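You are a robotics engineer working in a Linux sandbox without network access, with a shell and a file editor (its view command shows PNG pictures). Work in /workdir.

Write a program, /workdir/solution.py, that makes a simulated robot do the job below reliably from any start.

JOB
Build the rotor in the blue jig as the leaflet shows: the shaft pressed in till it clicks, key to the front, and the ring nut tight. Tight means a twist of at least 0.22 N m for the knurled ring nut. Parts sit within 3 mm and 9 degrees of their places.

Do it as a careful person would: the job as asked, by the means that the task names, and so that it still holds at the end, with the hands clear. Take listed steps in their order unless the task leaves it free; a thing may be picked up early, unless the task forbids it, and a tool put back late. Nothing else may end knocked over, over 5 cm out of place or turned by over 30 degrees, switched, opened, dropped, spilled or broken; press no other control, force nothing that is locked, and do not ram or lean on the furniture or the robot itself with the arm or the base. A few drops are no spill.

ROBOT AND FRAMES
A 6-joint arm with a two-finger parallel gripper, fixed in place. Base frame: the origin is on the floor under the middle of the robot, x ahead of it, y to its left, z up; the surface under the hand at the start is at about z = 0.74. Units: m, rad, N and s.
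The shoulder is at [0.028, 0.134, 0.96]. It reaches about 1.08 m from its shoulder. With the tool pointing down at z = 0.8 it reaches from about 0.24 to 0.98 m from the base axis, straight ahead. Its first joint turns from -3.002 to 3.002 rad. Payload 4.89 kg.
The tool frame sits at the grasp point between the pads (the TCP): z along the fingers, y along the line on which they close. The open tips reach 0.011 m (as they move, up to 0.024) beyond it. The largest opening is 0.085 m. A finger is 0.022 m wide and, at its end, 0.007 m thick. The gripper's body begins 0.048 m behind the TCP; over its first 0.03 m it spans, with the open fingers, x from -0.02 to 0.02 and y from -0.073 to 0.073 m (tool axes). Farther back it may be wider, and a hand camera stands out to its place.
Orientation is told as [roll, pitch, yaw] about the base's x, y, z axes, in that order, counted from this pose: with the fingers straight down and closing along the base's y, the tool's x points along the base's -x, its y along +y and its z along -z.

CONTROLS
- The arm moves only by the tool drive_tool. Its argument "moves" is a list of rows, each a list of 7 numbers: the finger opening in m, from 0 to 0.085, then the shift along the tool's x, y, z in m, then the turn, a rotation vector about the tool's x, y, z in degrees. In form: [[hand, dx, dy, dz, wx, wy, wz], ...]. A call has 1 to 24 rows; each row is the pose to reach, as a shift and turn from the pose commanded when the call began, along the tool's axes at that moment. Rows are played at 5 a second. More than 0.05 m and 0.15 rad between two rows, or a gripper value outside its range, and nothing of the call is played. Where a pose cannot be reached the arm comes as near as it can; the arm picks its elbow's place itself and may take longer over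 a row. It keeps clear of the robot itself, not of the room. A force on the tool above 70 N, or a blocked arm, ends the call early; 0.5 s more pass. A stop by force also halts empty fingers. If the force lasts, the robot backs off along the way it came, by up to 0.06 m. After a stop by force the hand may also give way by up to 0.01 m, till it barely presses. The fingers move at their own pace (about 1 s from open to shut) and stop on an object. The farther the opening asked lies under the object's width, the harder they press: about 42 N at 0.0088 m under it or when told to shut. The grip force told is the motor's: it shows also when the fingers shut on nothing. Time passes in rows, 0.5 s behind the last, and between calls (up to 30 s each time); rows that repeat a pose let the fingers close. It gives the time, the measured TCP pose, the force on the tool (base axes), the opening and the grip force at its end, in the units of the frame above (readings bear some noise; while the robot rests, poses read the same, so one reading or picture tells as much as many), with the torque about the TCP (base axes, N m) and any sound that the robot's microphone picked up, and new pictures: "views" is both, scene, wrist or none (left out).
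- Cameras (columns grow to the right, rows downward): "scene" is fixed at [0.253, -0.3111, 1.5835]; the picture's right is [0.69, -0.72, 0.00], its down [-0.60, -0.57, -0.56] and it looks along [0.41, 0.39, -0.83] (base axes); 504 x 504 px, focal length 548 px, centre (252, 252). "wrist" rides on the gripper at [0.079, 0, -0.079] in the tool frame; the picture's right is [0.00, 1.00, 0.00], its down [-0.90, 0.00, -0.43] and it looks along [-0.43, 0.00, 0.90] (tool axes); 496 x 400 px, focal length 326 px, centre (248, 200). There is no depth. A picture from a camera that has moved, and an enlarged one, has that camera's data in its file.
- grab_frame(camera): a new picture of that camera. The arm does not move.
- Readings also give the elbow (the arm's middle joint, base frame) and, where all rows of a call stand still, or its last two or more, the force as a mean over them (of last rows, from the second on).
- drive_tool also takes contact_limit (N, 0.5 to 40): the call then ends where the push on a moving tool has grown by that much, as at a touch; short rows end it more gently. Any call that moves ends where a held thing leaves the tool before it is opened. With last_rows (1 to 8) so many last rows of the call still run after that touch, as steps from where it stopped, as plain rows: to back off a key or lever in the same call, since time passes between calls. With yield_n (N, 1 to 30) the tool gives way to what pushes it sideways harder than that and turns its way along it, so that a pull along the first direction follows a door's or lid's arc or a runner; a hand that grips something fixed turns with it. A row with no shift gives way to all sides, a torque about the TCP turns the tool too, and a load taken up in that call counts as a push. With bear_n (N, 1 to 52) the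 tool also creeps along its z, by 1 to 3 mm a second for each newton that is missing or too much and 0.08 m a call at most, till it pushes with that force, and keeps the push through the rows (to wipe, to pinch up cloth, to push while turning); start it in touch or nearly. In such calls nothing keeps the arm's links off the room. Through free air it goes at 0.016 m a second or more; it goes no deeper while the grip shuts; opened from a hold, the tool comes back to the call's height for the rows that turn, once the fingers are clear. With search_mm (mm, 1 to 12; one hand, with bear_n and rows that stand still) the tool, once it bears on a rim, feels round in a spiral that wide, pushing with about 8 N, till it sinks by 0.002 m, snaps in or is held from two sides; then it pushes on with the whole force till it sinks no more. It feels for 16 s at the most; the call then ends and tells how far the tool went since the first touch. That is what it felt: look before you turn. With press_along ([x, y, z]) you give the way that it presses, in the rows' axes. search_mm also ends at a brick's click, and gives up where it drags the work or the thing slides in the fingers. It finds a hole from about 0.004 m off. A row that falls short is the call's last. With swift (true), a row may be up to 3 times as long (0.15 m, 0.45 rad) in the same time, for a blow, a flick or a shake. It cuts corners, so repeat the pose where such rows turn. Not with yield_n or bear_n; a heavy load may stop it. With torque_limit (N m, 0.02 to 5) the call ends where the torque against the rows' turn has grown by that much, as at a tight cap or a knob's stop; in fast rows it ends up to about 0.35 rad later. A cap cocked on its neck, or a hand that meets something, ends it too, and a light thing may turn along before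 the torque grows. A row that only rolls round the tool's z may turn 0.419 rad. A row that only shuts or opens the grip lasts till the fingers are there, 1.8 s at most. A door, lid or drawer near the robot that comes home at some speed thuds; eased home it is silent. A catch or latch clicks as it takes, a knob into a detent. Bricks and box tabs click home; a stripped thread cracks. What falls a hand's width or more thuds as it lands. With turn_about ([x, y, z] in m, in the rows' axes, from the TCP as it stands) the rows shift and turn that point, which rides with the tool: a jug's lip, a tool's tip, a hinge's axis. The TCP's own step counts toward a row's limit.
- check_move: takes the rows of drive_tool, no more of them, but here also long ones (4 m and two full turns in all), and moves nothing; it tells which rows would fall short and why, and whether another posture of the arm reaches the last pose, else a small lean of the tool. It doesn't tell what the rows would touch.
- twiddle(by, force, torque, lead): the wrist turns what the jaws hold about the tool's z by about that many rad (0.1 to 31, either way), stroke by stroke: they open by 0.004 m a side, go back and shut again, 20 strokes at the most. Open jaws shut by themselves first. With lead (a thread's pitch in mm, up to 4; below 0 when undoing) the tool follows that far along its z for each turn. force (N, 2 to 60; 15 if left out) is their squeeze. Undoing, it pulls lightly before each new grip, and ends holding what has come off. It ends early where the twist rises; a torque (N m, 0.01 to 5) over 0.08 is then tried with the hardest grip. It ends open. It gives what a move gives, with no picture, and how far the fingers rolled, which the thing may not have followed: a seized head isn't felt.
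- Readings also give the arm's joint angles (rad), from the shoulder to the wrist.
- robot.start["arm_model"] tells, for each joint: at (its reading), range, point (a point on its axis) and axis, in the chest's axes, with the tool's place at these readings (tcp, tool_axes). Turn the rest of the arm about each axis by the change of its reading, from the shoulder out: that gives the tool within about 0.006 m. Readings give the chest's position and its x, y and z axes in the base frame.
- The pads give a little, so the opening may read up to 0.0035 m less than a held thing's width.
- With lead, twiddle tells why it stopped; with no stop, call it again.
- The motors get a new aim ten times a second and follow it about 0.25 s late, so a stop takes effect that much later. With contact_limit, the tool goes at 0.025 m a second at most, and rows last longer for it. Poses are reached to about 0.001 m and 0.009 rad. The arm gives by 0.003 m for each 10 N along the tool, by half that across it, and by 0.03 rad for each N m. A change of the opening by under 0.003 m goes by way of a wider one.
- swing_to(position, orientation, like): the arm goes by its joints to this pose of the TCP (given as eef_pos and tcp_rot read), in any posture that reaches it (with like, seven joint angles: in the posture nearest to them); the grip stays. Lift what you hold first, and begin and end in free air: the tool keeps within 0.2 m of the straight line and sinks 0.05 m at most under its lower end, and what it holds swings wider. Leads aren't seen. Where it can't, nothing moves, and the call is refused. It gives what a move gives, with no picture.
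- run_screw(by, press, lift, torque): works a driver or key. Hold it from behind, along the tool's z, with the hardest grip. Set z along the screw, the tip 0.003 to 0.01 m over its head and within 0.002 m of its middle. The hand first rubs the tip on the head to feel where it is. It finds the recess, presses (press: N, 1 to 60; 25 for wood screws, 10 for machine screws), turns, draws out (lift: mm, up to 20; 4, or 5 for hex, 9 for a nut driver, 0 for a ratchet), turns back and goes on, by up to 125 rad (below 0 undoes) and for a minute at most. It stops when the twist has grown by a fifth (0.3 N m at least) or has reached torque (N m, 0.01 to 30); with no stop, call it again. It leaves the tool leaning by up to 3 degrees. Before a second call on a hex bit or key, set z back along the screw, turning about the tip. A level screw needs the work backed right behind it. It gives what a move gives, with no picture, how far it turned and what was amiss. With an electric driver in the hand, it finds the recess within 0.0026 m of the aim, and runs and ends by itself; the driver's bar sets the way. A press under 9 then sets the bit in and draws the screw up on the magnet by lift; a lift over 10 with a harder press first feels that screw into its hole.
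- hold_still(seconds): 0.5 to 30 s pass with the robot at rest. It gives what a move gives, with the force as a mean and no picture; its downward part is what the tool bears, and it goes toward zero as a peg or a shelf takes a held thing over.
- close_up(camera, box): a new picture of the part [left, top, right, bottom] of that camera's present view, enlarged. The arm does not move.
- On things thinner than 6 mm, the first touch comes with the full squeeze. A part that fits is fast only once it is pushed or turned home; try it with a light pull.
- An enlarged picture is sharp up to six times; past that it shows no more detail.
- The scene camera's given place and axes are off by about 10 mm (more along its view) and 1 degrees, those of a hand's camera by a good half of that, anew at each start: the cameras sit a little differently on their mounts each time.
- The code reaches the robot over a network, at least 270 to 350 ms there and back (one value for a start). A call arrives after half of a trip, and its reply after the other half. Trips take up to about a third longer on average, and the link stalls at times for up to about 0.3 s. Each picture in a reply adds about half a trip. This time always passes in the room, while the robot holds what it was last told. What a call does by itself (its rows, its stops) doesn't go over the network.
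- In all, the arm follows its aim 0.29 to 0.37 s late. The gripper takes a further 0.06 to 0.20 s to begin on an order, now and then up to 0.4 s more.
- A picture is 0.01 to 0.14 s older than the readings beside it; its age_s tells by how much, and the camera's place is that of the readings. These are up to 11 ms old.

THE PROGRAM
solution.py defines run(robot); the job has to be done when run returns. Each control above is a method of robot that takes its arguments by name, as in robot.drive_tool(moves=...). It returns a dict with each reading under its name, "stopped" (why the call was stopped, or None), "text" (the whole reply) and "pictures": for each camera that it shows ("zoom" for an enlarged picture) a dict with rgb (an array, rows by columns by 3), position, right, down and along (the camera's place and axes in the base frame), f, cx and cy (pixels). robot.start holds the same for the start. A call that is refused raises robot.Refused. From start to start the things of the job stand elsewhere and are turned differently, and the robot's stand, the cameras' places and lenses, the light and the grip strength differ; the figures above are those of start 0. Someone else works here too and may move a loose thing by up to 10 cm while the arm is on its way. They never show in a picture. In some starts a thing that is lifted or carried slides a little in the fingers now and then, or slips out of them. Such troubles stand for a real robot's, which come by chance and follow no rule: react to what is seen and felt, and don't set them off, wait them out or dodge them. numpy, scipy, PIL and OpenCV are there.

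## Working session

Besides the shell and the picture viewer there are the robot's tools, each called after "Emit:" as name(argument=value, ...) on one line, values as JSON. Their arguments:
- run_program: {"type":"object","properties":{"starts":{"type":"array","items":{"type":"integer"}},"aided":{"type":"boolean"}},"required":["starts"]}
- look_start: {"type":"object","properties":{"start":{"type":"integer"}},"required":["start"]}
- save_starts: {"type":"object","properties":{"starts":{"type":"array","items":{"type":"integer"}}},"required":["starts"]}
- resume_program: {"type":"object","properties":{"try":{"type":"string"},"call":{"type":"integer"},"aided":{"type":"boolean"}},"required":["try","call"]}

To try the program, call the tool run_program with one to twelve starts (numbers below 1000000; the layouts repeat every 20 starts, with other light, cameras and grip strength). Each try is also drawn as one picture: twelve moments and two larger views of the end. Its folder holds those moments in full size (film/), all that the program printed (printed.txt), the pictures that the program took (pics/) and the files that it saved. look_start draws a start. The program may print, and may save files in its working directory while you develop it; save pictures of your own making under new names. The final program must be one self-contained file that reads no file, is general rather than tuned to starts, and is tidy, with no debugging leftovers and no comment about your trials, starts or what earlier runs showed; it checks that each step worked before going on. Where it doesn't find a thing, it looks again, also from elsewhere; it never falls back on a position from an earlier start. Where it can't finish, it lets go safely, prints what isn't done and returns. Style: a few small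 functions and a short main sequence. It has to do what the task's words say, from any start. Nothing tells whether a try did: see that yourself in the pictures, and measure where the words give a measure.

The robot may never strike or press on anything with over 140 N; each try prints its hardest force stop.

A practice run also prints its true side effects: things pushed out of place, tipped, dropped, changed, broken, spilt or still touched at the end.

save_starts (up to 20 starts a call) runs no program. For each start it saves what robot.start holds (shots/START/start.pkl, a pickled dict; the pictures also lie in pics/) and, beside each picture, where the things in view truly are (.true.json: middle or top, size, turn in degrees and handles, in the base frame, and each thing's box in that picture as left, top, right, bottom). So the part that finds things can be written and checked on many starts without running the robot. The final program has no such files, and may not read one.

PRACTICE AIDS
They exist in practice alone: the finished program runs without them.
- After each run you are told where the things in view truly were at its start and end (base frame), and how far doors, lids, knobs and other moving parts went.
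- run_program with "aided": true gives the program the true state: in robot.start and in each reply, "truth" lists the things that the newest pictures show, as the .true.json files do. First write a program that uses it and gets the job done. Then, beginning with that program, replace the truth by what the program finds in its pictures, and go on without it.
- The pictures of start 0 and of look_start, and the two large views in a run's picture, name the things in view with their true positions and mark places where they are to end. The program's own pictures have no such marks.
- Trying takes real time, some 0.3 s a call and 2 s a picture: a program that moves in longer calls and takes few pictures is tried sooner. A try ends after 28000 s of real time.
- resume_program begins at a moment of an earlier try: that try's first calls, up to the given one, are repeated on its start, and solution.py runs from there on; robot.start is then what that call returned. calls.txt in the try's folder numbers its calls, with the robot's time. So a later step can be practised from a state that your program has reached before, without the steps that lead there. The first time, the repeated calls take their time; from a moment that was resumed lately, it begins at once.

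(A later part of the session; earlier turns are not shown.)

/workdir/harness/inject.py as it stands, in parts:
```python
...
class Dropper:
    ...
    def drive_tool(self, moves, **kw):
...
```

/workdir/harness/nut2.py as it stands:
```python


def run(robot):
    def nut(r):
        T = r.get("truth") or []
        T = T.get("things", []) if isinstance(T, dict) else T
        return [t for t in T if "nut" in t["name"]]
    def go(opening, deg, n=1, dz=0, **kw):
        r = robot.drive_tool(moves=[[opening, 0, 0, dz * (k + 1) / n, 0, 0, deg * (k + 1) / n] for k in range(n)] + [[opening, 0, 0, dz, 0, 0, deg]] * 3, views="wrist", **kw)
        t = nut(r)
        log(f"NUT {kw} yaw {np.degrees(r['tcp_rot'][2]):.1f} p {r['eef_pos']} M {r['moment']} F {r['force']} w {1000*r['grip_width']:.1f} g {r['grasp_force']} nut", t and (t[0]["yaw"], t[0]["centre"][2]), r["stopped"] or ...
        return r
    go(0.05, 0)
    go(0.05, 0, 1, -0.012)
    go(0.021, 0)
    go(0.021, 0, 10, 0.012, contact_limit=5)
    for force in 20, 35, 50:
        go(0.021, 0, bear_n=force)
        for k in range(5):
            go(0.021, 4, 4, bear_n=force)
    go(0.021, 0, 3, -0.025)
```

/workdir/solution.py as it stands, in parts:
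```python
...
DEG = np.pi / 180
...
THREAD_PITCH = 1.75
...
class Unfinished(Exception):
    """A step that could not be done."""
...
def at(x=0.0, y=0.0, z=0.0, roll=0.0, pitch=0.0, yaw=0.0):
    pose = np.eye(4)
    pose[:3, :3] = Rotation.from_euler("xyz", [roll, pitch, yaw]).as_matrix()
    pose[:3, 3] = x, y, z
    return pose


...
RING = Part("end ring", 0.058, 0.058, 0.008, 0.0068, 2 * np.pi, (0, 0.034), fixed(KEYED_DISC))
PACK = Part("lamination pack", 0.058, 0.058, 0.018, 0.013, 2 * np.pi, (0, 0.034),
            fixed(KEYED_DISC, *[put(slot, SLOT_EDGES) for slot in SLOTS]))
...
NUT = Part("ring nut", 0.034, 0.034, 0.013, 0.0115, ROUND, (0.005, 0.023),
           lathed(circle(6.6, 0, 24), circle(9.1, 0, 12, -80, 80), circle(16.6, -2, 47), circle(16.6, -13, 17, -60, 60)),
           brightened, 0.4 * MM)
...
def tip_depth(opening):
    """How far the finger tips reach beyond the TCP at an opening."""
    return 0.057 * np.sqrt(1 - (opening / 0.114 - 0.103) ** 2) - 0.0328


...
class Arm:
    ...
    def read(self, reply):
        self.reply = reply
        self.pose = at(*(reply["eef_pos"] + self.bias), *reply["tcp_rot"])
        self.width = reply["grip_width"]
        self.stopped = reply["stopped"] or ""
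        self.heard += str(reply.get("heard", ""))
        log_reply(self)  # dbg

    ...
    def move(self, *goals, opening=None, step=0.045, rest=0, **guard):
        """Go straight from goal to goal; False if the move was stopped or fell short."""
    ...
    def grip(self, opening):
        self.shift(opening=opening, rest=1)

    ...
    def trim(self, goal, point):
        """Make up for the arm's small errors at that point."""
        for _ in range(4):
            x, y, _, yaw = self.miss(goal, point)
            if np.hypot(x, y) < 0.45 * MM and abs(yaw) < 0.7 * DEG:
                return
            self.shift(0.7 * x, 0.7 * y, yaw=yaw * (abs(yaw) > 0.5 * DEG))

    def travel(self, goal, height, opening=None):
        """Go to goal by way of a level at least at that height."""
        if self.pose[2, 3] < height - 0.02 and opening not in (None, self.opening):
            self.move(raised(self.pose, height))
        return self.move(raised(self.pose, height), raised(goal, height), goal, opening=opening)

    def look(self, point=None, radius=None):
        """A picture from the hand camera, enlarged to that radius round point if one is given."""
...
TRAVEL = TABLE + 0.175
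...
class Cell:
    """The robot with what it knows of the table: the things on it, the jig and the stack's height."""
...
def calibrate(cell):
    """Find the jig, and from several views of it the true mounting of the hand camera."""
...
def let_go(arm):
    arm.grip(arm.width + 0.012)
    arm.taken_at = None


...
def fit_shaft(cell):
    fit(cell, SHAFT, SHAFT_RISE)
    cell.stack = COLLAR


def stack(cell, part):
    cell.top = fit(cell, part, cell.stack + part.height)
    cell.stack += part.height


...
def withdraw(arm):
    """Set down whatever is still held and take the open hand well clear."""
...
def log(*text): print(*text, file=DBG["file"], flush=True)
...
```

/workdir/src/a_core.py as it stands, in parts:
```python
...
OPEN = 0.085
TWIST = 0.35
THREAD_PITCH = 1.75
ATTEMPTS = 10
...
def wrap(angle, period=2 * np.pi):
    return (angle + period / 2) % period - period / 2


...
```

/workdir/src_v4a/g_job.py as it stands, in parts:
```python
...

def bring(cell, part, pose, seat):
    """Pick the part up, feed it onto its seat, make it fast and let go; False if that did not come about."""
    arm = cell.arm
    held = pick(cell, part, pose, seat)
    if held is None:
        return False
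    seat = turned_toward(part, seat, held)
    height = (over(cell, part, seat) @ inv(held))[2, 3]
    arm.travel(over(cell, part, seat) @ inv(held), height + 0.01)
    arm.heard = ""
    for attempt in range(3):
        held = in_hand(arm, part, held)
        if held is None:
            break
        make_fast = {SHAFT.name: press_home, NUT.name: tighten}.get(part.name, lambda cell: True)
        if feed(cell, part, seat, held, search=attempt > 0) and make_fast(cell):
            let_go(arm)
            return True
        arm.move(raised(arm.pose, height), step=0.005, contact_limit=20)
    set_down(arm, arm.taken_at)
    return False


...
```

```bash
cd /workdir && python3 - <<'EOF'
s=open('harness/nut2.py').read()
s=s[:s.index('    go(0.05, 0)\n')]+'''    def on_top():
        go(0.05, 0); go(0.05, 0, 1, -0.012); go(0.021, 0); go(0.021, 0, 10, 0.012, contact_limit=5)
    def on_side():
        go(0.05, 0, 1, -0.006); go(0.05, 0, 1, 0.0135); go(0, 0)
    on_top()
    go(0.021, 0, bear_n=50)
    for k in range(12):
        go(0.021, -8, 4, bear_n=50)
    on_side()
    for k in range(6):
        go(0, -4, 2)
    for k in range(18):
        go(0, 4, 2)
    on_top()
    go(0.021, 0, bear_n=50)
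    for k in range(14):
        go(0.021, 8, 4, bear_n=50)
    go(0.05, 0, 3, -0.025)
'''
open('harness/nut2.py','w').write(s)
EOF
cat src/*.py harness/nut2.py > solution.py
```

```text
(no output)
```

Emit:
resume_program(try="016_start19", call=176, aided=true)

```text
start 19: the program ran to its end; ended at 728 s after 64 calls; force stops 0; side effects: end ring is still touched; ring nut is still touched; picture: runs/018_start19/film.png
truly, at the start (base frame, m): end ring middle [0.55, 0.039, 0.744], turned -39.0 degrees; lamination pack middle [0.432, 0.076, 0.749], turned 23.0 degrees; lamination pack middle [0.624, 0.173, 0.749], turned 178.0 degrees; end ring middle [0.445, -0.159, 0.744], turned 0.0 degrees; magnet block middle [0.64, -0.257, 0.761], turned -90.0 degrees; magnet block middle [0.64, -0.302, 0.761], turned -90.0 degrees; magnet block middle [0.64, -0.347, 0.761], turned -90.0 degrees; magnet block middle [0.64, -0.392, 0.761], turned -90.0 degrees; ball bearing middle [0.474, -0.232, 0.744], turned 139.0 degrees; rotor shaft middle [0.66, 0.06, 0.803], turned -50.0 degrees; knurled ring nut middle [0.537, -0.339, 0.746], turned 97.0 degrees
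truly, at the end (base frame, m): end ring middle [0.58, -0.11, 0.832], turned -96.0 degrees; lamination pack middle [0.58, -0.11, 0.801], turned -96.0 degrees; lamination pack middle [0.58, -0.11, 0.819], turned -96.0 degrees; end ring middle [0.58, -0.11, 0.788], turned -96.0 degrees; magnet block middle [0.64, -0.257, 0.761], turned -90.0 degrees; ball bearing middle [0.474, -0.232, 0.744], turned 139.0 degrees; rotor shaft middle [0.58, -0.11, 0.814], turned -90.0 degrees; knurled ring nut middle [0.58, -0.11, 0.842], turned -69.0 degrees; leaflet middle [0.843, -0.05, 0.873], turned -97.0 degrees
```

```bash
cd /workdir; grep NUT runs/018_start19/log.txt | sed -E "s/NUT //; s/p \[[-0-9., ]*, (0\.[0-9]+)\] M \[[-0-9.]+, [-0-9.]+, ([-0-9.]+)\] F \[[-0-9.]+, [-0-9.]+, ([-0-9.]+)\]/z \1 Mz \2 Fz \3/; s/, 0.84[0-9]\)//" | cut -c1-120
```

```text
{} yaw -21.4 z 0.8633 Mz -0.02 Fz 0.1 w 50.0 g 0.1 nut (-45.0 
{} yaw -21.5 z 0.8749 Mz 0.0 Fz 0.1 w 50.0 g 0.0 nut (-45.0 
{} yaw -21.5 z 0.8748 Mz 0.0 Fz 0.9 w 21.1 g 0.0 nut (-45.0 
{'contact_limit': 5} yaw -21.4 z 0.8715 Mz -0.02 Fz -0.2 w 21.1 g 0.1 nut (-45.0 stopped in row 5: the force on the tool
{'bear_n': 50} yaw -21.4 z 0.8708 Mz 0.02 Fz 49.2 w 23.0 g 3.4 nut (-45.0 
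{'bear_n': 50} yaw -13.5 z 0.8707 Mz -0.07 Fz 49.9 w 24.0 g 6.5 nut (-37.0 
{'bear_n': 50} yaw -5.5 z 0.8708 Mz 0.01 Fz 48.6 w 23.8 g 6.4 nut (-29.0 
{'bear_n': 50} yaw 2.6 z 0.8708 Mz -0.04 Fz 50.0 w 23.8 g 6.7 nut (-21.0 
{'bear_n': 50} yaw 10.5 z 0.8706 Mz -0.02 Fz 52.1 w 25.2 g 8.7 nut (-13.0 
{'bear_n': 50} yaw 18.6 z 0.8707 Mz -0.05 Fz 49.7 w 23.9 g 6.9 nut (-5.0 
{'bear_n': 50} yaw 26.6 z 0.8708 Mz -0.05 Fz 49.5 w 24.5 g 7.7 nut (3.0 
{'bear_n': 50} yaw 34.5 z 0.8709 Mz -0.04 Fz 49.3 w 23.6 g 6.5 nut (11.0 
{'bear_n': 50} yaw 42.5 z 0.871 Mz 0.02 Fz 51.7 w 24.1 g 6.4 nut (19.0 
{'bear_n': 50} yaw 50.2 z 0.8709 Mz -0.05 Fz 51.3 w 23.2 g 6.3 nut (26.0 
{'bear_n': 50} yaw 58.4 z 0.871 Mz -0.03 Fz 48.8 w 23.2 g 5.9 nut (35.0 
{'bear_n': 50} yaw 66.5 z 0.8711 Mz -0.04 Fz 51.3 w 23.2 g 6.1 nut (43.0 
{'bear_n': 50} yaw 74.7 z 0.8712 Mz -0.06 Fz 51.4 w 22.7 g 5.1 nut (51.0 
{} yaw 74.7 z 0.8612 Mz -0.02 Fz 12.9 w 59.0 g 5.4 nut (51.0 
{} yaw 74.7 z 0.8482 Mz -0.03 Fz 9.3 w 74.3 g 4.5 nut (50.0 stopped in row 4: the held thing left the tool; the commande
{} yaw 74.8 z 0.8492 Mz -0.02 Fz 11.7 w 72.3 g 5.5 nut (50.0 
{} yaw 78.6 z 0.8494 Mz -0.1 Fz 11.1 w 72.0 g 5.6 nut (53.0 
{} yaw 82.5 z 0.8492 Mz -0.11 Fz 11.6 w 72.0 g 5.2 nut (55.0 
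{} yaw 86.7 z 0.8484 Mz -0.05 Fz 10.1 w 72.8 g 4.3 nut (56.0 
{} yaw 90.6 z 0.8489 Mz -0.07 Fz 10.2 w 71.8 g 4.1 nut (58.0 
{} yaw 94.5 z 0.8485 Mz -0.06 Fz 9.4 w 72.0 g 3.4 nut (59.0 
{} yaw 98.3 z 0.8484 Mz -0.12 Fz 8.8 w 71.2 g 3.4 nut (61.0 
{} yaw 94.9 z 0.8481 Mz 0.05 Fz 8.6 w 71.2 g 3.0 nut (57.0 
{} yaw 90.9 z 0.848 Mz 0.07 Fz 8.2 w 71.2 g 3.5 nut (54.0 
{} yaw 87.0 z 0.8481 Mz 0.06 Fz 9.2 w 71.2 g 3.2 nut (51.0 
{} yaw 83.0 z 0.8482 Mz 0.07 Fz 9.8 w 71.2 g 3.6 nut (47.0 
{} yaw 79.1 z 0.8486 Mz 0.08 Fz 9.3 w 70.7 g 4.1 nut (44.0 
{} yaw 74.8 z 0.848 Mz 0.12 Fz 8.9 w 72.0 g 4.1 nut (40.0 
{} yaw 70.9 z 0.8479 Mz 0.08 Fz 8.0 w 72.0 g 2.9 nut (36.0 
{} yaw 67.1 z 0.8478 Mz 0.07 Fz 7.8 w 72.0 g 3.4 nut (33.0 
{} yaw 63.2 z 0.8476 Mz 0.07 Fz 7.8 w 72.5 g 3.8 nut (29.0 
{} yaw 59.0 z 0.8482 Mz 0.08 Fz 8.6 w 71.6 g 3.3 nut (25.0 
{} yaw 55.1 z 0.848 Mz 0.08 Fz 9.0 w 71.6 g 3.4 nut (22.0 
{} yaw 51.0 z 0.8478 Mz 0.08 Fz 8.5 w 71.9 g 3.1 nut (18.0 
{} yaw 47.1 z 0.8476 Mz 0.09 Fz 8.4 w 72.4 g 3.0 nut (14.0 
{} yaw 42.9 z 0.8481 Mz 0.11 Fz 8.7 w 71.9 g 3.6 nut (11.0 
{} yaw 39.0 z 0.848 Mz 0.11 Fz 8.8 w 72.1 g 3.6 nut (7.0 
{} yaw 35.0 z 0.8478 Mz 0.11 Fz 9.1 w 72.1 g 3.9 nut (4.0 
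{} yaw 31.1 z 0.8476 Mz 0.08 Fz 8.5 w 72.6 g 3.7 nut (1.0 
{} yaw 26.8 z 0.8481 Mz 0.08 Fz 8.2 w 72.2 g 3.2 nut (-3.0 
{} yaw 26.8 z 0.8519 Mz 0.06 Fz 9.5 w 65.3 g 4.3 nut (-3.0 
{} yaw 26.7 z 0.8583 Mz -0.03 Fz 6.1 w 55.6 g 2.4 nut (-3.0 stopped in row 3: the held thing left the tool; the commande
{} yaw 26.6 z 0.8602 Mz 0.0 Fz 11.3 w 45.0 g 10.4 nut (-3.0 
{'contact_limit': 5} yaw 26.6 z 0.861 Mz 0.01 Fz 5.9 w 44.4 g 10.6 nut (-3.0 stopped in row 6: the force on the tool cha
{'bear_n': 50} yaw 26.7 z 0.8594 Mz -0.01 Fz 5.9 w 45.7 g 10.4 nut (-3.0 stopped in row 4: the held thing left the tool;
{'bear_n': 50} yaw 19.6 z 0.8516 Mz -0.02 Fz 7.3 w 65.5 g 4.1 nut (-6.0 stopped in row 7: the held thing left the tool; 
{'bear_n': 50} yaw 11.8 z 0.8365 Mz 0.12 Fz 42.6 w 85.3 g 0.1 nut (-10.0 
{'bear_n': 50} yaw 4.1 z 0.8331 Mz 0.24 Fz 48.9 w 85.7 g 0.0 nut (-16.0 
{'bear_n': 50} yaw -4.0 z 0.833 Mz 0.26 Fz 51.2 w 86.1 g 0.1 nut (-24.0 
{'bear_n': 50} yaw -11.9 z 0.8332 Mz 0.25 Fz 50.6 w 86.1 g 0.1 nut (-32.0 
{'bear_n': 50} yaw -20.0 z 0.8331 Mz 0.26 Fz 51.3 w 86.8 g 0.1 nut (-40.0 
{'bear_n': 50} yaw -27.7 z 0.8331 Mz 0.36 Fz 48.7 w 86.8 g 0.0 nut (-48.0 
{'bear_n': 50} yaw -35.4 z 0.833 Mz 0.5 Fz 49.8 w 86.8 g 0.0 nut (-55.0 
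{'bear_n': 50} yaw -43.1 z 0.8331 Mz 0.63 Fz 49.0 w 86.8 g 0.1 nut (-62.0 
{'bear_n': 50} yaw -51.5 z 0.833 Mz 0.49 Fz 52.6 w 86.7 g 0.1 nut (-65.0 
{'bear_n': 50} yaw -59.3 z 0.8331 Mz 0.62 Fz 51.8 w 86.6 g 0.0 nut (-66.0 
{'bear_n': 50} yaw -67.3 z 0.8331 Mz 0.6 Fz 48.8 w 86.7 g 0.2 nut (-68.0 
{'bear_n': 50} yaw -75.2 z 0.8331 Mz 0.6 Fz 50.9 w 86.3 g 0.0 nut (-69.0 
{'bear_n': 50} yaw -82.9 z 0.833 Mz 0.77 Fz 48.1 w 86.8 g 0.0 nut (-69.0 
{} yaw -84.3 z 0.8379 Mz 0.01 Fz 6.1 w 85.6 g 0.1 nut (-69.0 
```

```bash
cd /workdir && cat > harness/nut3.py <<'EOF'


def tighten(cell):
    arm, robot = cell.arm, cell.arm.robot
    def nut(r):
        T = r.get("truth") or []
        T = T.get("things", []) if isinstance(T, dict) else T
        return [t["yaw"] for t in T if "nut" in t["name"]], [t["yaw"] for t in T if "end ring" in t["name"]]
    def go(opening, deg, n=1, dz=0, tag="", **kw):
        r = robot.drive_tool(moves=[[opening, 0, 0, dz * (k + 1) / n, 0, 0, deg * (k + 1) / n] for k in range(n)] + [[opening, 0, 0, dz, 0, 0, deg]] * 3, views="wrist", **kw)
        arm.read(r)
        log(f"NUT {tag} yaw {np.degrees(r['tcp_rot'][2]):.0f} Mz {r['moment'][2]} Fz {r['force'][2]} w {1000*r['grip_width']:.1f} g {r['grasp_force']}", *nut(r), (r["stopped"] or "")[:60])
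        return r
    low = at(*cell.middle, cell.jig[2, 3] + cell.stack + 0.0055 + tip_depth(NUT.width))
    arm.taken_at = None
    def home():
        arm.move(low, opening=NUT.width + 0.016, rest=1)
        arm.trim(low, (0, 0, 0))
    def tw(**kw):
        arm.read(robot.twiddle(**kw)); s = arm.stopped
        log("NUT twiddle", kw, s, arm.reply["fingers rolled"], arm.reply["strokes"])
        home()
        go(0.05, 0)
        return s
    def press(force, steps):
        top = at(z=0.012) @ low @ at(yaw=100 * DEG)
        arm.move(at(z=0.012) @ low, top, rest=1)
        arm.grip(0.021)
        arm.trim(top, (0, 0, 0))
        go(0.021, 0, 10, 0.012, "touch", contact_limit=5)
        go(0.021, 0, tag="bear", bear_n=force)
        for deg, n in steps:
            go(0.021, deg, n, tag=f"press {force} {deg}/{n}", bear_n=force)
        for _ in range(3):
            if go(0.021, 0, 3, -0.028, "lift")["force"][2] < 3:
                break
        arm.opening = 0.021
        with suppress(Slipped):
            arm.move(at(z=0.015) @ low, opening=0.021)
        arm.grip(0.05)
        home()
    def fast():
        for _ in range(3):
            arm.move(low @ at(yaw=70 * DEG), opening=0.05, rest=1)
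            go(0, 0)
            go(0, 140, 6, tag="fast side")
            arm.grip(0.05)
        home()
    for _ in range(6):
        if "twist" in tw(by=31, force=15, torque=0.06, lead=THREAD_PITCH):
            break
    g = go(0, 0)["grasp_force"]
    go(0, -60, 12, tag="back")
    for k in range(22):
        go(0, 3, tag="seat")
    arm.grip(0.05); home()
    slow, quick = [(8, 4)] * 5, [(72, 3)] * 2
    if int(cell.middle[0] * 1000 + cell.middle[1] * 1000 + 0.5) % 2 or g > 22:
        tw(by=10, force=60, torque=5); tw(by=10, force=60, torque=5)
        fast()
        press(50, slow + quick)
    else:
        press(30, slow + quick)
        press(50, slow + quick)
        tw(by=10, force=60, torque=5)
        fast()
    go(0, 0)
    for k in range(5):
        go(0, 3, tag="end")
    raise Unfinished("test over")


def run(robot):
    cell = Cell(robot)
    calibrate(cell); fit_shaft(cell)
    try:
        for part in RING, PACK, PACK, RING, NUT:
            stack(cell, part)
    except Unfinished as e:
        print(e)
    withdraw(cell.arm)
EOF
sed -i 's/if int(cell.middle\[0\] \* 1000 + cell.middle\[1\] \* 1000 + 0.5) % 2 or g > 22:/if cell.middle[1] < -0.09 or cell.middle[1] > 0.07:/' harness/nut3.py
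for s in 008_start3 012_start9 013_start17 013_start19; do grep -o "jig \[.*\] rms" runs/$s/log.txt; done
cat src/*.py harness/nut3.py > solution.py
```

```text
jig [580.0, -9.0, 777.8, -0.0, 0.0, -179.9] rms
jig [630.6, -10.6, 777.8, 0.0, 0.0, -179.9] rms
jig [529.3, 89.7, 777.8, -0.0, -0.0, -179.9] rms
jig [580.7, -109.3, 777.8, 0.0, 0.0, -179.9] rms
```

Emit:
run_program(starts=[3,9,17,19], aided=true)

```text
start 3: the program ran to its end; ended at 731 s after 227 calls; force stops 0; side effects: none; picture: runs/019_start3/film.png
truly, at the start (base frame, m): end ring middle [0.563, 0.144, 0.744], turned 166.0 degrees; lamination pack middle [0.419, -0.014, 0.749], turned 24.0 degrees; lamination pack middle [0.438, 0.242, 0.749], turned 130.0 degrees; end ring middle [0.5, -0.108, 0.744], turned 18.0 degrees; magnet block middle [0.64, -0.158, 0.761], turned -90.0 degrees; magnet block middle [0.64, -0.203, 0.761], turned -90.0 degrees; magnet block middle [0.64, -0.248, 0.761], turned -90.0 degrees; magnet block middle [0.64, -0.293, 0.761], turned -90.0 degrees; ball bearing middle [0.413, -0.292, 0.744], turned -22.0 degrees; rotor shaft middle [0.66, 0.16, 0.803], turned -50.0 degrees; knurled ring nut middle [0.447, -0.208, 0.746], turned 92.0 degrees
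truly, at the end (base frame, m): end ring middle [0.58, -0.01, 0.832], turned -95.0 degrees; lamination pack middle [0.58, -0.01, 0.801], turned -95.0 degrees; lamination pack middle [0.58, -0.01, 0.819], turned -94.0 degrees; end ring middle [0.58, -0.01, 0.788], turned -94.0 degrees; magnet block middle [0.64, -0.158, 0.761], turned -90.0 degrees; magnet block middle [0.64, -0.203, 0.761], turned -90.0 degrees; magnet block middle [0.64, -0.248, 0.761], turned -90.0 degrees; magnet block middle [0.64, -0.293, 0.761], turned -90.0 degrees; ball bearing middle [0.413, -0.292, 0.744], turned -22.0 degrees; rotor shaft middle [0.58, -0.01, 0.814], turned -90.0 degrees; knurled ring nut middle [0.58, -0.01, 0.842], turned 68.0 degrees; leaflet middle [0.81, -0.118, 0.873], turned -78.0 degrees
test over

start 9: the program ran to its end; ended at 759 s after 245 calls; force stops 0; side effects: none; picture: runs/019_start9/film.png
truly, at the start (base frame, m): end ring middle [0.611, 0.18, 0.744], turned -46.0 degrees; lamination pack middle [0.441, -0.082, 0.749], turned -160.0 degrees; lamination pack middle [0.851, 0.327, 0.749], turned 175.0 degrees; end ring middle [0.48, 0.034, 0.744], turned 175.0 degrees; magnet block middle [0.69, -0.158, 0.761], turned -90.0 degrees; magnet block middle [0.69, -0.203, 0.761], turned -90.0 degrees; magnet block middle [0.69, -0.248, 0.761], turned -90.0 degrees; magnet block middle [0.69, -0.293, 0.761], turned -90.0 degrees; ball bearing middle [0.573, -0.115, 0.744], turned 41.0 degrees; rotor shaft middle [0.71, 0.16, 0.803], turned -50.0 degrees; knurled ring nut middle [0.614, -0.248, 0.746], turned 129.0 degrees
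truly, at the end (base frame, m): end ring middle [0.63, -0.01, 0.832], turned -95.0 degrees; lamination pack middle [0.63, -0.01, 0.801], turned -95.0 degrees; lamination pack middle [0.63, -0.01, 0.819], turned -94.0 degrees; end ring middle [0.63, -0.01, 0.788], turned -94.0 degrees; magnet block middle [0.69, -0.158, 0.761], turned -90.0 degrees; magnet block middle [0.69, -0.203, 0.761], turned -90.0 degrees; magnet block middle [0.69, -0.248, 0.761], turned -90.0 degrees; magnet block middle [0.69, -0.293, 0.761], turned -90.0 degrees; ball bearing middle [0.573, -0.115, 0.744], turned 41.0 degrees; rotor shaft middle [0.63, -0.01, 0.814], turned -90.0 degrees; knurled ring nut middle [0.63, -0.01, 0.842], turned 103.0 degrees; leaflet middle [0.91, 0.033, 0.873], turned -93.0 degrees
test over

start 17: the program ran to its end; ended at 564 s after 216 calls; force stops 0; side effects: none; picture: runs/019_start17/film.png
truly, at the start (base frame, m): end ring middle [0.378, 0.194, 0.744], turned -132.0 degrees; lamination pack middle [0.499, 0.393, 0.749], turned -85.0 degrees; lamination pack middle [0.642, 0.078, 0.749], turned -113.0 degrees; end ring middle [0.474, -0.01, 0.744], turned 60.0 degrees; magnet block middle [0.59, -0.058, 0.761], turned -90.0 degrees; magnet block middle [0.59, -0.103, 0.761], turned -90.0 degrees; magnet block middle [0.59, -0.148, 0.761], turned -90.0 degrees; magnet block middle [0.59, -0.193, 0.761], turned -90.0 degrees; ball bearing middle [0.444, -0.161, 0.744], turned -78.0 degrees; rotor shaft middle [0.61, 0.26, 0.803], turned -50.0 degrees; knurled ring nut middle [0.456, -0.087, 0.746], turned -84.0 degrees
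truly, at the end (base frame, m): end ring middle [0.53, 0.09, 0.832], turned -90.0 degrees; lamination pack middle [0.53, 0.09, 0.819], turned -90.0 degrees; lamination pack middle [0.53, 0.09, 0.801], turned -91.0 degrees; end ring middle [0.53, 0.09, 0.788], turned -92.0 degrees; magnet block middle [0.59, -0.058, 0.761], turned -90.0 degrees; magnet block middle [0.59, -0.103, 0.761], turned -90.0 degrees; magnet block middle [0.59, -0.148, 0.761], turned -90.0 degrees; magnet block middle [0.59, -0.193, 0.761], turned -90.0 degrees; ball bearing middle [0.444, -0.161, 0.744], turned -78.0 degrees; rotor shaft middle [0.53, 0.09, 0.814], turned -90.0 degrees; knurled ring nut middle [0.53, 0.09, 0.844], turned -67.0 degrees; leaflet middle [0.832, 0.061, 0.873], turned -94.0 degrees
test over

start 19: the program ran to its end; ended at 770 s after 224 calls; force stops 0; side effects: none; picture: runs/019_start19/film.png
truly, at the start (base frame, m): end ring middle [0.55, 0.039, 0.744], turned -39.0 degrees; lamination pack middle [0.432, 0.076, 0.749], turned 23.0 degrees; lamination pack middle [0.624, 0.173, 0.749], turned 178.0 degrees; end ring middle [0.445, -0.159, 0.744], turned 0.0 degrees; magnet block middle [0.64, -0.257, 0.761], turned -90.0 degrees; magnet block middle [0.64, -0.302, 0.761], turned -90.0 degrees; magnet block middle [0.64, -0.347, 0.761], turned -90.0 degrees; magnet block middle [0.64, -0.392, 0.761], turned -90.0 degrees; ball bearing middle [0.474, -0.232, 0.744], turned 139.0 degrees; rotor shaft middle [0.66, 0.06, 0.803], turned -50.0 degrees; knurled ring nut middle [0.537, -0.339, 0.746], turned 97.0 degrees
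truly, at the end (base frame, m): end ring middle [0.58, -0.11, 0.832], turned -94.0 degrees; lamination pack middle [0.58, -0.11, 0.801], turned -93.0 degrees; lamination pack middle [0.58, -0.11, 0.819], turned -93.0 degrees; end ring middle [0.58, -0.11, 0.788], turned -89.0 degrees; magnet block middle [0.64, -0.257, 0.761], turned -90.0 degrees; magnet block middle [0.64, -0.302, 0.761], turned -90.0 degrees; magnet block middle [0.64, -0.347, 0.761], turned -90.0 degrees; magnet block middle [0.64, -0.392, 0.761], turned -90.0 degrees; ball bearing middle [0.474, -0.232, 0.744], turned 139.0 degrees; rotor shaft middle [0.58, -0.11, 0.814], turned -90.0 degrees; knurled ring nut middle [0.58, -0.11, 0.842], turned 71.0 degrees; leaflet middle [0.843, -0.05, 0.873], turned -97.0 degrees
test over
```

```bash
cd /workdir; for s in 19 17 9 3; do echo "== $s"; grep "^NUT" runs/019_start$s/log.txt | sed -E "s/NUT //; s/yaw (-?[0-9]+) Mz (-?[0-9.]+) Fz (-?[0-9]+)\.[0-9] w [0-9.]+ g [0-9.]+ \[([-0-9]*)(\.0)?\] \[.*\]/\2@\4/; s/^seat //; s/stopped in row/R/; s/the twist at.*asked for/ROSE/; s/'//g" | cut -c1-70 | tr '\n' '|' | sed -E 's/\|(twiddle|touch|back|end)/\n\1/g' ; echo; done
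```

```text
== 19
twiddle {by: 31, force: 15, torque: 0.06, lead: 1.75}  15.725 7| 0.02@-81 
twiddle {by: 31, force: 15, torque: 0.06, lead: 1.75}  15.708 6| -0.01@100 
twiddle {by: 31, force: 15, torque: 0.06, lead: 1.75} ROSE 5.341 4| -0.03@97 | 0.03@97 
back -0.04@158 |0.03@155 |0.02@152 |0.04@149 |0.02@146 |0.02@143 |0.01@140 |0.05@137 |0.06@134 |0.03@131 |0.04@128 |0.03@125 |0.02@122 |0.02@119 |0.03@116 |0.04@113 |0.0@110 |0.03@107 |0.03@104 |0.03@101 |0.07@98 |0.08@96 |0.06@93 
twiddle {by: 10, force: 60, torque: 5}  10.001 5| 0.01@80 
twiddle {by: 10, force: 60, torque: 5}  10.001 5| -0.02@77 | 0.05@77 |fast side 0.12@76 | -0.01@76 |fast side 0.14@75 | -0.02@75 |fast side 0.14@74 
touch 0.01@74 R 8: the force on the tool changed by as much a|bear -0.05@74 |press 50 8/4 0.39@74 |press 50 8/4 0.48@73 |press 50 8/4 0.58@73 |press 50 8/4 0.56@73 |press 50 8/4 0.58@72 |press 50 72/3 0.38@72 |press 50 72/3 0.39@71 |lift -0.01@71 R 5: the held thing left the tool; the commande| 0.05@71 
end 0.15@71 
end 0.17@71 
end 0.18@71 
end 0.24@71 
end 0.24@71 |
== 17
twiddle {by: 31, force: 15, torque: 0.06, lead: 1.75} ROSE 0.279 2| -0.01@-99 | -0.02@-99 
back 0.0@-39 |-0.01@-42 |0.03@-45 |0.01@-48 |0.02@-51 |0.02@-54 |-0.02@-57 |0.0@-60 |0.04@-63 |0.05@-66 |0.0@-69 |0.02@-72 |0.04@-75 |0.03@-78 |0.05@-81 |0.01@-84 |0.01@-87 |0.01@-90 |0.02@-93 |0.04@-96 |0.04@-99 |0.03@-102 |-0.01@-105 
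twiddle {by: 10, force: 60, torque: 5}  10.001 5| -0.01@42 
twiddle {by: 10, force: 60, torque: 5}  10.001 5| 0.01@-171 | 0.01@-171 |fast side 0.04@49 | 0.0@49 |fast side 0.06@-91 | 0.0@-91 |fast side 0.03@131 
touch -0.03@131 R 5: the force on the tool changed by as much a|bear -0.02@131 |press 50 8/4 0.0@124 |press 50 8/4 0.03@115 |press 50 8/4 0.03@107 |press 50 8/4 0.04@100 |press 50 8/4 0.03@91 |press 50 72/3 -0.05@19 |press 50 72/3 -0.06@-53 |lift -0.02@-53 R 5: the held thing left the tool; the commande| 0.04@-53 
end 0.05@-56 
end 0.02@-59 
end 0.03@-61 
end 0.03@-65 
end 0.05@-68 |
== 9
twiddle {by: 31, force: 15, torque: 0.06, lead: 1.75}  15.551 7| -0.06@-43 
twiddle {by: 31, force: 15, torque: 0.06, lead: 1.75}  15.533 6| 0.01@149 
twiddle {by: 31, force: 15, torque: 0.06, lead: 1.75} ROSE 6.126 5| -0.05@129 | -0.02@129 
back 0.0@-172 |0.04@-174 |0.06@-177 |0.03@180 |0.01@177 |0.06@173 |0.03@171 |0.04@168 |0.0@164 |0.02@162 |0.03@159 |0.02@155 |0.03@153 |0.0@150 |0.0@146 |0.04@144 |0.03@141 |0.02@138 |0.01@135 |0.04@132 |0.09@129 |0.13@126 |0.12@123 
touch -0.04@123 R 8: the force on the tool changed by as much a|bear -0.03@123 |press 30 8/4 0.23@119 |press 30 8/4 -0.03@117 R 5: the held thing left the tool; the commande|press 30 8/4 0.23@117 |press 30 8/4 0.26@117 |press 30 8/4 0.21@116 |press 30 72/3 0.03@113 R 6: the held thing left the tool; the commande|press 30 72/3 0.23@111 |lift 0.0@111 R 4: the held thing left the tool; the commande
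touch -0.03@111 R 8: the force on the tool changed by as much a|bear -0.01@111 |press 50 8/4 0.4@111 |press 50 8/4 0.51@110 |press 50 8/4 0.52@110 |press 50 8/4 0.46@109 |press 50 8/4 0.46@109 |press 50 72/3 0.38@107 |press 50 72/3 0.02@106 |lift 0.03@106 R 4: the held thing left the tool; the commande|lift 0.01@106 R 4: the held thing left the tool; the commande
twiddle {by: 10, force: 60, torque: 5}  10.001 5| -0.01@105 | 0.03@105 |fast side 0.23@104 | 0.01@104 |fast side 0.2@103 | 0.02@104 |fast side 0.22@103 | 0.03@103 
end 0.2@103 
end 0.17@103 
end 0.22@103 
end 0.26@103 
end 0.19@103 |
== 3
twiddle {by: 31, force: 15, torque: 0.06, lead: 1.75}  15.551 8| -0.02@-77 
twiddle {by: 31, force: 15, torque: 0.06, lead: 1.75}  18.675 7| 0.0@-66 
twiddle {by: 31, force: 15, torque: 0.06, lead: 1.75} ROSE 3.316 4| 0.03@87 | 0.03@87 
back -0.02@144 |0.05@141 |0.03@138 |0.04@135 |0.03@132 |0.03@129 |0.05@126 |-0.01@123 |0.02@120 |0.06@117 |0.0@114 |0.01@111 |0.04@108 |0.05@105 |0.04@102 |0.05@99 |0.05@96 |0.08@93 |0.08@90 |0.11@87 |0.12@84 |0.22@82 |0.19@81 
touch 0.01@81 R 8: the force on the tool changed by as much a|bear -0.03@81 |press 30 8/4 0.25@81 |press 30 8/4 0.25@81 |press 30 8/4 0.32@80 |press 30 8/4 0.32@80 |press 30 8/4 0.28@79 |press 30 72/3 0.11@76 R 3: the held thing left the tool; the commande|press 30 72/3 0.29@75 |lift 0.03@75 R 4: the held thing left the tool; the commande
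touch -0.03@75 R 8: the force on the tool changed by as much a|bear -0.05@75 |press 50 8/4 0.47@74 |press 50 8/4 0.48@74 |press 50 8/4 0.54@74 |press 50 8/4 0.54@73 |press 50 8/4 0.55@73 |press 50 72/3 0.37@72 |press 50 72/3 0.07@71 |lift 0.02@71 R 5: the held thing left the tool; the commande
twiddle {by: 10, force: 60, torque: 5}  10.001 5| -0.03@70 | 0.04@70 |fast side 0.12@69 | 0.0@69 |fast side 0.1@69 | -0.04@69 |fast side 0.1@69 | 0.01@69 
end 0.28@69 
end 0.18@69 
end 0.22@69 
end 0.2@68 
end 0.2@68 |
```

```bash
cd /workdir && python3 - <<'EOF'
p='src/g_job.py'; s=open(p).read()
old=s[s.index('def tighten'):s.index('def bring')]
new='''def wring(arm, hand, torque):
    """One brisk stroke on the nut with the hardest grip, which may slide; True if the twist rose to that torque."""
    arm.move(hand, rest=1)
    arm.trim(hand, (0, 0, 0))
    arm.grip(0)
    arm.read(arm.robot.drive_tool(moves=[[0, 0, 0, 0, 0, 0, 22 * k] for k in range(1, 9)], torque_limit=torque))
    reached = "torque" in arm.stopped
    log("wring", torque, reached, [t["yaw"] for t in arm.look().truth if "nut" in t["name"]])  # dbg
    let_go(arm)
    return reached


def tighten(cell):
    """Run the nut down till it is snug, work it tighter stroke by stroke, and prove that it holds the twist."""
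    arm = cell.arm
    hand = at(*cell.middle, cell.jig[2, 3] + cell.stack + 0.0055 + tip_depth(NUT.width), yaw=88 * DEG)
    for _ in range(ATTEMPTS):
        arm.read(arm.robot.twiddle(by=11, force=15, torque=SNUG, lead=THREAD_PITCH))
        arm.opening, arm.taken_at = NUT.width + 0.012, None
        if wring(arm, hand, SNUG) and wring(arm, hand, SNUG):
            firm = 0
            for _ in range(12):
                firm += firm < 2 and wring(arm, hand, FIRM)
            if wring(arm, hand, TIGHT):
                return True
        arm.move(hand, rest=1)
    raise Unfinished("the ring nut did not come tight")


'''
s=s.replace(old,new); open(p,'w').write(s)
p='src/a_core.py'; s=open(p).read()
s=s.replace("TWIST = 0.35\n","SNUG, TIGHT, FIRM = 0.18, 0.25, 0.5\n"); open(p,'w').write(s)
EOF
cat > harness/nut4.py <<'EOF'


def run(robot):
    cell = Cell(robot)
    calibrate(cell); fit_shaft(cell)
    try:
        for part in RING, PACK, PACK, RING, NUT:
            stack(cell, part)
    except Unfinished as e:
        print(e)
    arm = cell.arm
    # find the seat again: undo with the tips on top, then creep up to it
    def nut(r): return [t["yaw"] for t in r["truth"] if "nut" in t["name"]] if isinstance(r["truth"], list) else [t["yaw"] for t in r["truth"]["things"] if "nut" in t["name"]]
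    low = at(*cell.middle, cell.jig[2, 3] + cell.stack - 0.013 + 0.0055 + tip_depth(NUT.width), yaw=-80 * DEG)
    arm.travel(low, TRAVEL, 0.05); arm.trim(low, (0, 0, 0)); arm.grip(0)
    log("SEAT end", nut(robot.grab_frame(camera="wrist")))
    for k in range(12):
        arm.move(low, opening=0.05, rest=1); arm.grip(0)
        y0 = nut(robot.grab_frame(camera="wrist"))[0]
        r = robot.drive_tool(moves=[[0, 0, 0, 0, 0, 0, -22 * k] for k in range(1, 8)], views="wrist"); arm.read(r)
        arm.grip(0.05)
        if abs(wrap((nut(r)[0] - y0) * DEG)) > 60 * DEG: break
    arm.grip(0)
    y1 = nut(robot.grab_frame(camera="wrist"))[0]
    for k in range(60):
        r = robot.drive_tool(moves=[[0, 0, 0, 0, 0, 0, 4]] * 2, views="wrist" if k > 12 else "none"); arm.read(r)
        if k > 12:
            log("SEAT", r["moment"][2], nut(r))
            if r["moment"][2] > 0.14: break
    withdraw(cell.arm)
EOF
cat src/*.py harness/nut4.py > solution.py; python3 -m py_compile solution.py
```

```text
(no output)
```

Emit:
run_program(starts=[9,10,17,19,21], aided=true)

```text
start 9: the program ran to its end; ended at 869 s after 342 calls; force stops 0; side effects: none; picture: runs/020_start9/film.png
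truly, at the start (base frame, m): end ring middle [0.611, 0.18, 0.744], turned -46.0 degrees; lamination pack middle [0.441, -0.082, 0.749], turned -160.0 degrees; lamination pack middle [0.851, 0.327, 0.749], turned 175.0 degrees; end ring middle [0.48, 0.034, 0.744], turned 175.0 degrees; magnet block middle [0.69, -0.158, 0.761], turned -90.0 degrees; magnet block middle [0.69, -0.203, 0.761], turned -90.0 degrees; magnet block middle [0.69, -0.248, 0.761], turned -90.0 degrees; magnet block middle [0.69, -0.293, 0.761], turned -90.0 degrees; ball bearing middle [0.573, -0.115, 0.744], turned 41.0 degrees; rotor shaft middle [0.71, 0.16, 0.803], turned -50.0 degrees; knurled ring nut middle [0.614, -0.248, 0.746], turned 129.0 degrees
truly, at the end (base frame, m): end ring middle [0.63, -0.01, 0.832], turned -91.0 degrees; lamination pack middle [0.63, -0.01, 0.801], turned -91.0 degrees; lamination pack middle [0.63, -0.01, 0.819], turned -91.0 degrees; end ring middle [0.63, -0.01, 0.788], turned -90.0 degrees; magnet block middle [0.69, -0.158, 0.761], turned -90.0 degrees; magnet block middle [0.69, -0.203, 0.761], turned -90.0 degrees; magnet block middle [0.69, -0.248, 0.761], turned -90.0 degrees; magnet block middle [0.69, -0.293, 0.761], turned -90.0 degrees; ball bearing middle [0.573, -0.115, 0.744], turned 41.0 degrees; rotor shaft middle [0.63, -0.01, 0.814], turned -90.0 degrees; knurled ring nut middle [0.63, -0.01, 0.843], turned 125.0 degrees; leaflet middle [0.91, 0.033, 0.873], turned -93.0 degrees

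start 10: the program ran to its end; ended at 635 s after 242 calls; force stops 0; side effects: none; picture: runs/020_start10/film.png
truly, at the start (base frame, m): end ring middle [0.682, 0.244, 0.744], turned 146.0 degrees; lamination pack middle [0.589, 0.214, 0.749], turned -166.0 degrees; lamination pack middle [0.687, 0.469, 0.749], turned -150.0 degrees; end ring middle [0.642, -0.013, 0.744], turned 53.0 degrees; magnet block middle [0.79, -0.058, 0.761], turned -90.0 degrees; magnet block middle [0.79, -0.103, 0.761], turned -90.0 degrees; magnet block middle [0.79, -0.148, 0.761], turned -90.0 degrees; magnet block middle [0.79, -0.193, 0.761], turned -90.0 degrees; ball bearing middle [0.857, -0.317, 0.744], turned -75.0 degrees; rotor shaft middle [0.81, 0.26, 0.803], turned -50.0 degrees; knurled ring nut middle [0.582, -0.138, 0.746], turned 59.0 degrees
truly, at the end (base frame, m): end ring middle [0.73, 0.09, 0.832], turned -89.0 degrees; lamination pack middle [0.73, 0.09, 0.801], turned -89.0 degrees; lamination pack middle [0.73, 0.09, 0.819], turned -89.0 degrees; end ring middle [0.73, 0.09, 0.788], turned -89.0 degrees; magnet block middle [0.79, -0.058, 0.761], turned -90.0 degrees; magnet block middle [0.79, -0.103, 0.761], turned -90.0 degrees; magnet block middle [0.79, -0.148, 0.761], turned -90.0 degrees; magnet block middle [0.79, -0.193, 0.761], turned -90.0 degrees; ball bearing middle [0.857, -0.317, 0.744], turned -75.0 degrees; rotor shaft middle [0.73, 0.09, 0.814], turned -90.0 degrees; knurled ring nut middle [0.73, 0.09, 0.843], turned 56.0 degrees; leaflet middle [0.981, 0.028, 0.873], turned -85.0 degrees

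start 17: the program ran to its end; ended at 920 s after 381 calls; force stops 0; side effects: none; picture: runs/020_start17/film.png
truly, at the start (base frame, m): end ring middle [0.378, 0.194, 0.744], turned -132.0 degrees; lamination pack middle [0.499, 0.393, 0.749], turned -85.0 degrees; lamination pack middle [0.642, 0.078, 0.749], turned -113.0 degrees; end ring middle [0.474, -0.01, 0.744], turned 60.0 degrees; magnet block middle [0.59, -0.058, 0.761], turned -90.0 degrees; magnet block middle [0.59, -0.103, 0.761], turned -90.0 degrees; magnet block middle [0.59, -0.148, 0.761], turned -90.0 degrees; magnet block middle [0.59, -0.193, 0.761], turned -90.0 degrees; ball bearing middle [0.444, -0.161, 0.744], turned -78.0 degrees; rotor shaft middle [0.61, 0.26, 0.803], turned -50.0 degrees; knurled ring nut middle [0.456, -0.087, 0.746], turned -84.0 degrees
truly, at the end (base frame, m): end ring middle [0.53, 0.09, 0.832], turned -90.0 degrees; lamination pack middle [0.53, 0.09, 0.819], turned -91.0 degrees; lamination pack middle [0.53, 0.09, 0.801], turned -91.0 degrees; end ring middle [0.53, 0.09, 0.788], turned -91.0 degrees; magnet block middle [0.59, -0.058, 0.761], turned -90.0 degrees; magnet block middle [0.59, -0.103, 0.761], turned -90.0 degrees; magnet block middle [0.59, -0.148, 0.761], turned -90.0 degrees; magnet block middle [0.59, -0.193, 0.761], turned -90.0 degrees; ball bearing middle [0.444, -0.161, 0.744], turned -78.0 degrees; rotor shaft middle [0.53, 0.09, 0.814], turned -90.0 degrees; knurled ring nut middle [0.53, 0.09, 0.843], turned -87.0 degrees; leaflet middle [0.832, 0.061, 0.873], turned -94.0 degrees

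start 19: the program ran to its end; ended at 849 s after 342 calls; force stops 0; side effects: none; picture: runs/020_start19/film.png
truly, at the start (base frame, m): end ring middle [0.55, 0.039, 0.744], turned -39.0 degrees; lamination pack middle [0.432, 0.076, 0.749], turned 23.0 degrees; lamination pack middle [0.624, 0.173, 0.749], turned 178.0 degrees; end ring middle [0.445, -0.159, 0.744], turned 0.0 degrees; magnet block middle [0.64, -0.257, 0.761], turned -90.0 degrees; magnet block middle [0.64, -0.302, 0.761], turned -90.0 degrees; magnet block middle [0.64, -0.347, 0.761], turned -90.0 degrees; magnet block middle [0.64, -0.392, 0.761], turned -90.0 degrees; ball bearing middle [0.474, -0.232, 0.744], turned 139.0 degrees; rotor shaft middle [0.66, 0.06, 0.803], turned -50.0 degrees; knurled ring nut middle [0.537, -0.339, 0.746], turned 97.0 degrees
truly, at the end (base frame, m): end ring middle [0.58, -0.11, 0.832], turned -92.0 degrees; lamination pack middle [0.58, -0.11, 0.801], turned -91.0 degrees; lamination pack middle [0.58, -0.11, 0.819], turned -91.0 degrees; end ring middle [0.58, -0.11, 0.788], turned -91.0 degrees; magnet block middle [0.64, -0.257, 0.761], turned -90.0 degrees; magnet block middle [0.64, -0.302, 0.761], turned -90.0 degrees; magnet block middle [0.64, -0.347, 0.761], turned -90.0 degrees; ball bearing middle [0.474, -0.232, 0.744], turned 139.0 degrees; rotor shaft middle [0.58, -0.11, 0.814], turned -91.0 degrees; knurled ring nut middle [0.58, -0.11, 0.843], turned -90.0 degrees; leaflet middle [0.843, -0.05, 0.873], turned -97.0 degrees

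start 21: the program ran to its end; ended at 797 s after 304 calls; force stops 0; side effects: none; picture: runs/020_start21/film.png
truly, at the start (base frame, m): end ring middle [0.549, -0.046, 0.744], turned -9.0 degrees; lamination pack middle [0.655, 0.229, 0.749], turned -118.0 degrees; lamination pack middle [0.799, -0.042, 0.749], turned 71.0 degrees; end ring middle [0.645, -0.227, 0.744], turned -120.0 degrees; magnet block middle [0.74, -0.207, 0.761], turned -90.0 degrees; magnet block middle [0.74, -0.252, 0.761], turned -90.0 degrees; magnet block middle [0.74, -0.297, 0.761], turned -90.0 degrees; magnet block middle [0.74, -0.342, 0.761], turned -90.0 degrees; ball bearing middle [0.589, -0.407, 0.744], turned 72.0 degrees; rotor shaft middle [0.76, 0.11, 0.803], turned -50.0 degrees; knurled ring nut middle [0.522, -0.271, 0.746], turned 108.0 degrees
truly, at the end (base frame, m): end ring middle [0.68, -0.06, 0.788], turned -94.0 degrees; lamination pack middle [0.68, -0.06, 0.819], turned -93.0 degrees; lamination pack middle [0.68, -0.06, 0.801], turned -92.0 degrees; end ring middle [0.68, -0.06, 0.832], turned -93.0 degrees; magnet block middle [0.74, -0.207, 0.761], turned -90.0 degrees; magnet block middle [0.74, -0.252, 0.761], turned -90.0 degrees; magnet block middle [0.74, -0.297, 0.761], turned -90.0 degrees; magnet block middle [0.74, -0.342, 0.761], turned -90.0 degrees; ball bearing middle [0.589, -0.407, 0.744], turned 72.0 degrees; rotor shaft middle [0.68, -0.06, 0.814], turned -90.0 degrees; knurled ring nut middle [0.68, -0.06, 0.843], turned 101.0 degrees; leaflet middle [0.975, -0.129, 0.873], turned -94.0 degrees
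```

```bash
cd /workdir; for s in 19 9 17 21 10; do echo "== $s"; grep -E "^(wring|SEAT)|fingers rolled|heard" runs/020_start$s/log.txt | sed -E "s/.*g=[0-9.]+ (.*)\{.fingers rolled.: ([0-9.]+).*/TW \2 \1/; s/the twist at.*asked for/ROSE/; s/wring //; s/SEAT //; s/True/T/; s/False/f/; s/ \[([-0-9]+)\.0\]/@\1/; s/.*heard/H/" | cut -c1-70 | tr '\n' '|' ; echo; done
```

```text
== 19
H': 'snap'}|TW 10.996  |0.18 f@12|TW 10.996  |0.18 f@-73|TW 10.996  |0.18 T@-87|0.18 T@-81|0.5 f@-98|0.5 f@-99|0.5 f@-100|0.5 f@-101|0.5 f@-102|0.5 f@-103|0.5 f@-104|0.5 f@-105|0.5 f@-105|0.5 f@-105|0.5 f@-106|0.5 f@-106|0.25 T@-106|end@-106|0.02@41|0.02@38|0.04@34|-0.02@30|0.0@26|0.03@22|0.02@18|0.01@14|-0.02@9|0.02@6|0.01@2|0.01@-2|-0.02@-6|0.0@-10|0.04@-14|0.03@-18|0.04@-22|0.05@-26|0.01@-30|0.02@-34|-0.02@-38|0.02@-43|0.01@-46|0.07@-50|0.04@-54|0.03@-58|0.0@-62|0.02@-66|0.01@-70|0.02@-74|0.03@-78|0.11@-82|0.12@-86|0.18@-90|
== 9
H': 'snap'}|TW 10.996  |0.18 f@42|TW 10.996  |0.18 f@-44|TW 9.617 ROSE |0.18 T@136|0.18 T@125|0.5 f@111|0.5 f@109|0.5 f@109|0.5 f@107|0.5 f@106|0.5 f@106|0.5 f@106|0.5 f@105|0.5 f@104|0.5 f@104|0.5 f@104|0.5 f@103|0.25 T@103|end@103|0.03@144|0.02@140|0.0@136|0.07@132|0.09@129|0.17@125|
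== 17
H': 'snap'}|TW 10.996  |0.18 f@-167|TW 10.996  |0.18 f@107|TW 9.809 ROSE |0.18 T@-96|0.18 T@-86|0.5 f@-101|0.5 f@-103|0.5 f@-103|0.5 f@-106|0.5 f@-106|0.5 f@-107|0.5 f@-108|0.5 f@-108|0.5 f@-109|0.5 f@-110|0.5 f@-110|0.5 f@-111|0.25 T@-110|end@-110|0.04@27|0.02@23|0.03@19|0.02@15|0.04@11|0.03@7|0.05@3|-0.01@-1|0.03@-5|0.04@-9|0.02@-13|0.04@-16|0.03@-21|0.03@-25|0.0@-29|0.07@-32|0.02@-37|0.05@-41|0.03@-45|0.03@-48|0.01@-52|0.02@-56|0.04@-60|0.01@-64|0.06@-69|0.04@-73|0.0@-76|0.11@-80|0.13@-84|0.18@-87|
== 21
H': 'snap'}|TW 10.996  |0.18 f@23|TW 10.996  |0.18 f@-62|TW 9.826 ROSE |0.18 T@107|0.18 T@90|0.5 f@89|0.5 f@88|0.5 f@87|0.5 f@85|0.5 f@85|0.5 f@85|0.5 f@84|0.5 f@84|0.5 f@83|0.5 f@83|0.5 f@82|0.5 f@82|0.25 T@82|end@82|-0.01@170|0.02@167|0.02@162|0.02@159|0.05@154|0.03@151|0.01@147|0.01@143|0.04@139|0.02@135|0.05@131|0.04@127|0.04@123|0.04@119|0.02@115|0.06@111|0.09@107|0.14@103|0.2@101|
== 10
H': 'snap'}|TW 10.996  |0.18 f@-24|TW 10.996  |0.18 f@-110|TW 9.477 ROSE |0.18 T@50|0.18 T@52|0.5 T@39|0.5 T@58|0.25 T@45|end@46|0.03@143|0.02@140|0.06@135|0.06@132|0.04@128|0.06@124|-0.01@119|0.04@116|0.03@112|0.04@108|0.04@104|0.01@100|0.01@96|-0.01@92|0.04@88|0.05@84|0.02@80|0.05@76|0.06@71|0.01@68|0.05@64|0.11@60|0.17@56|
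```

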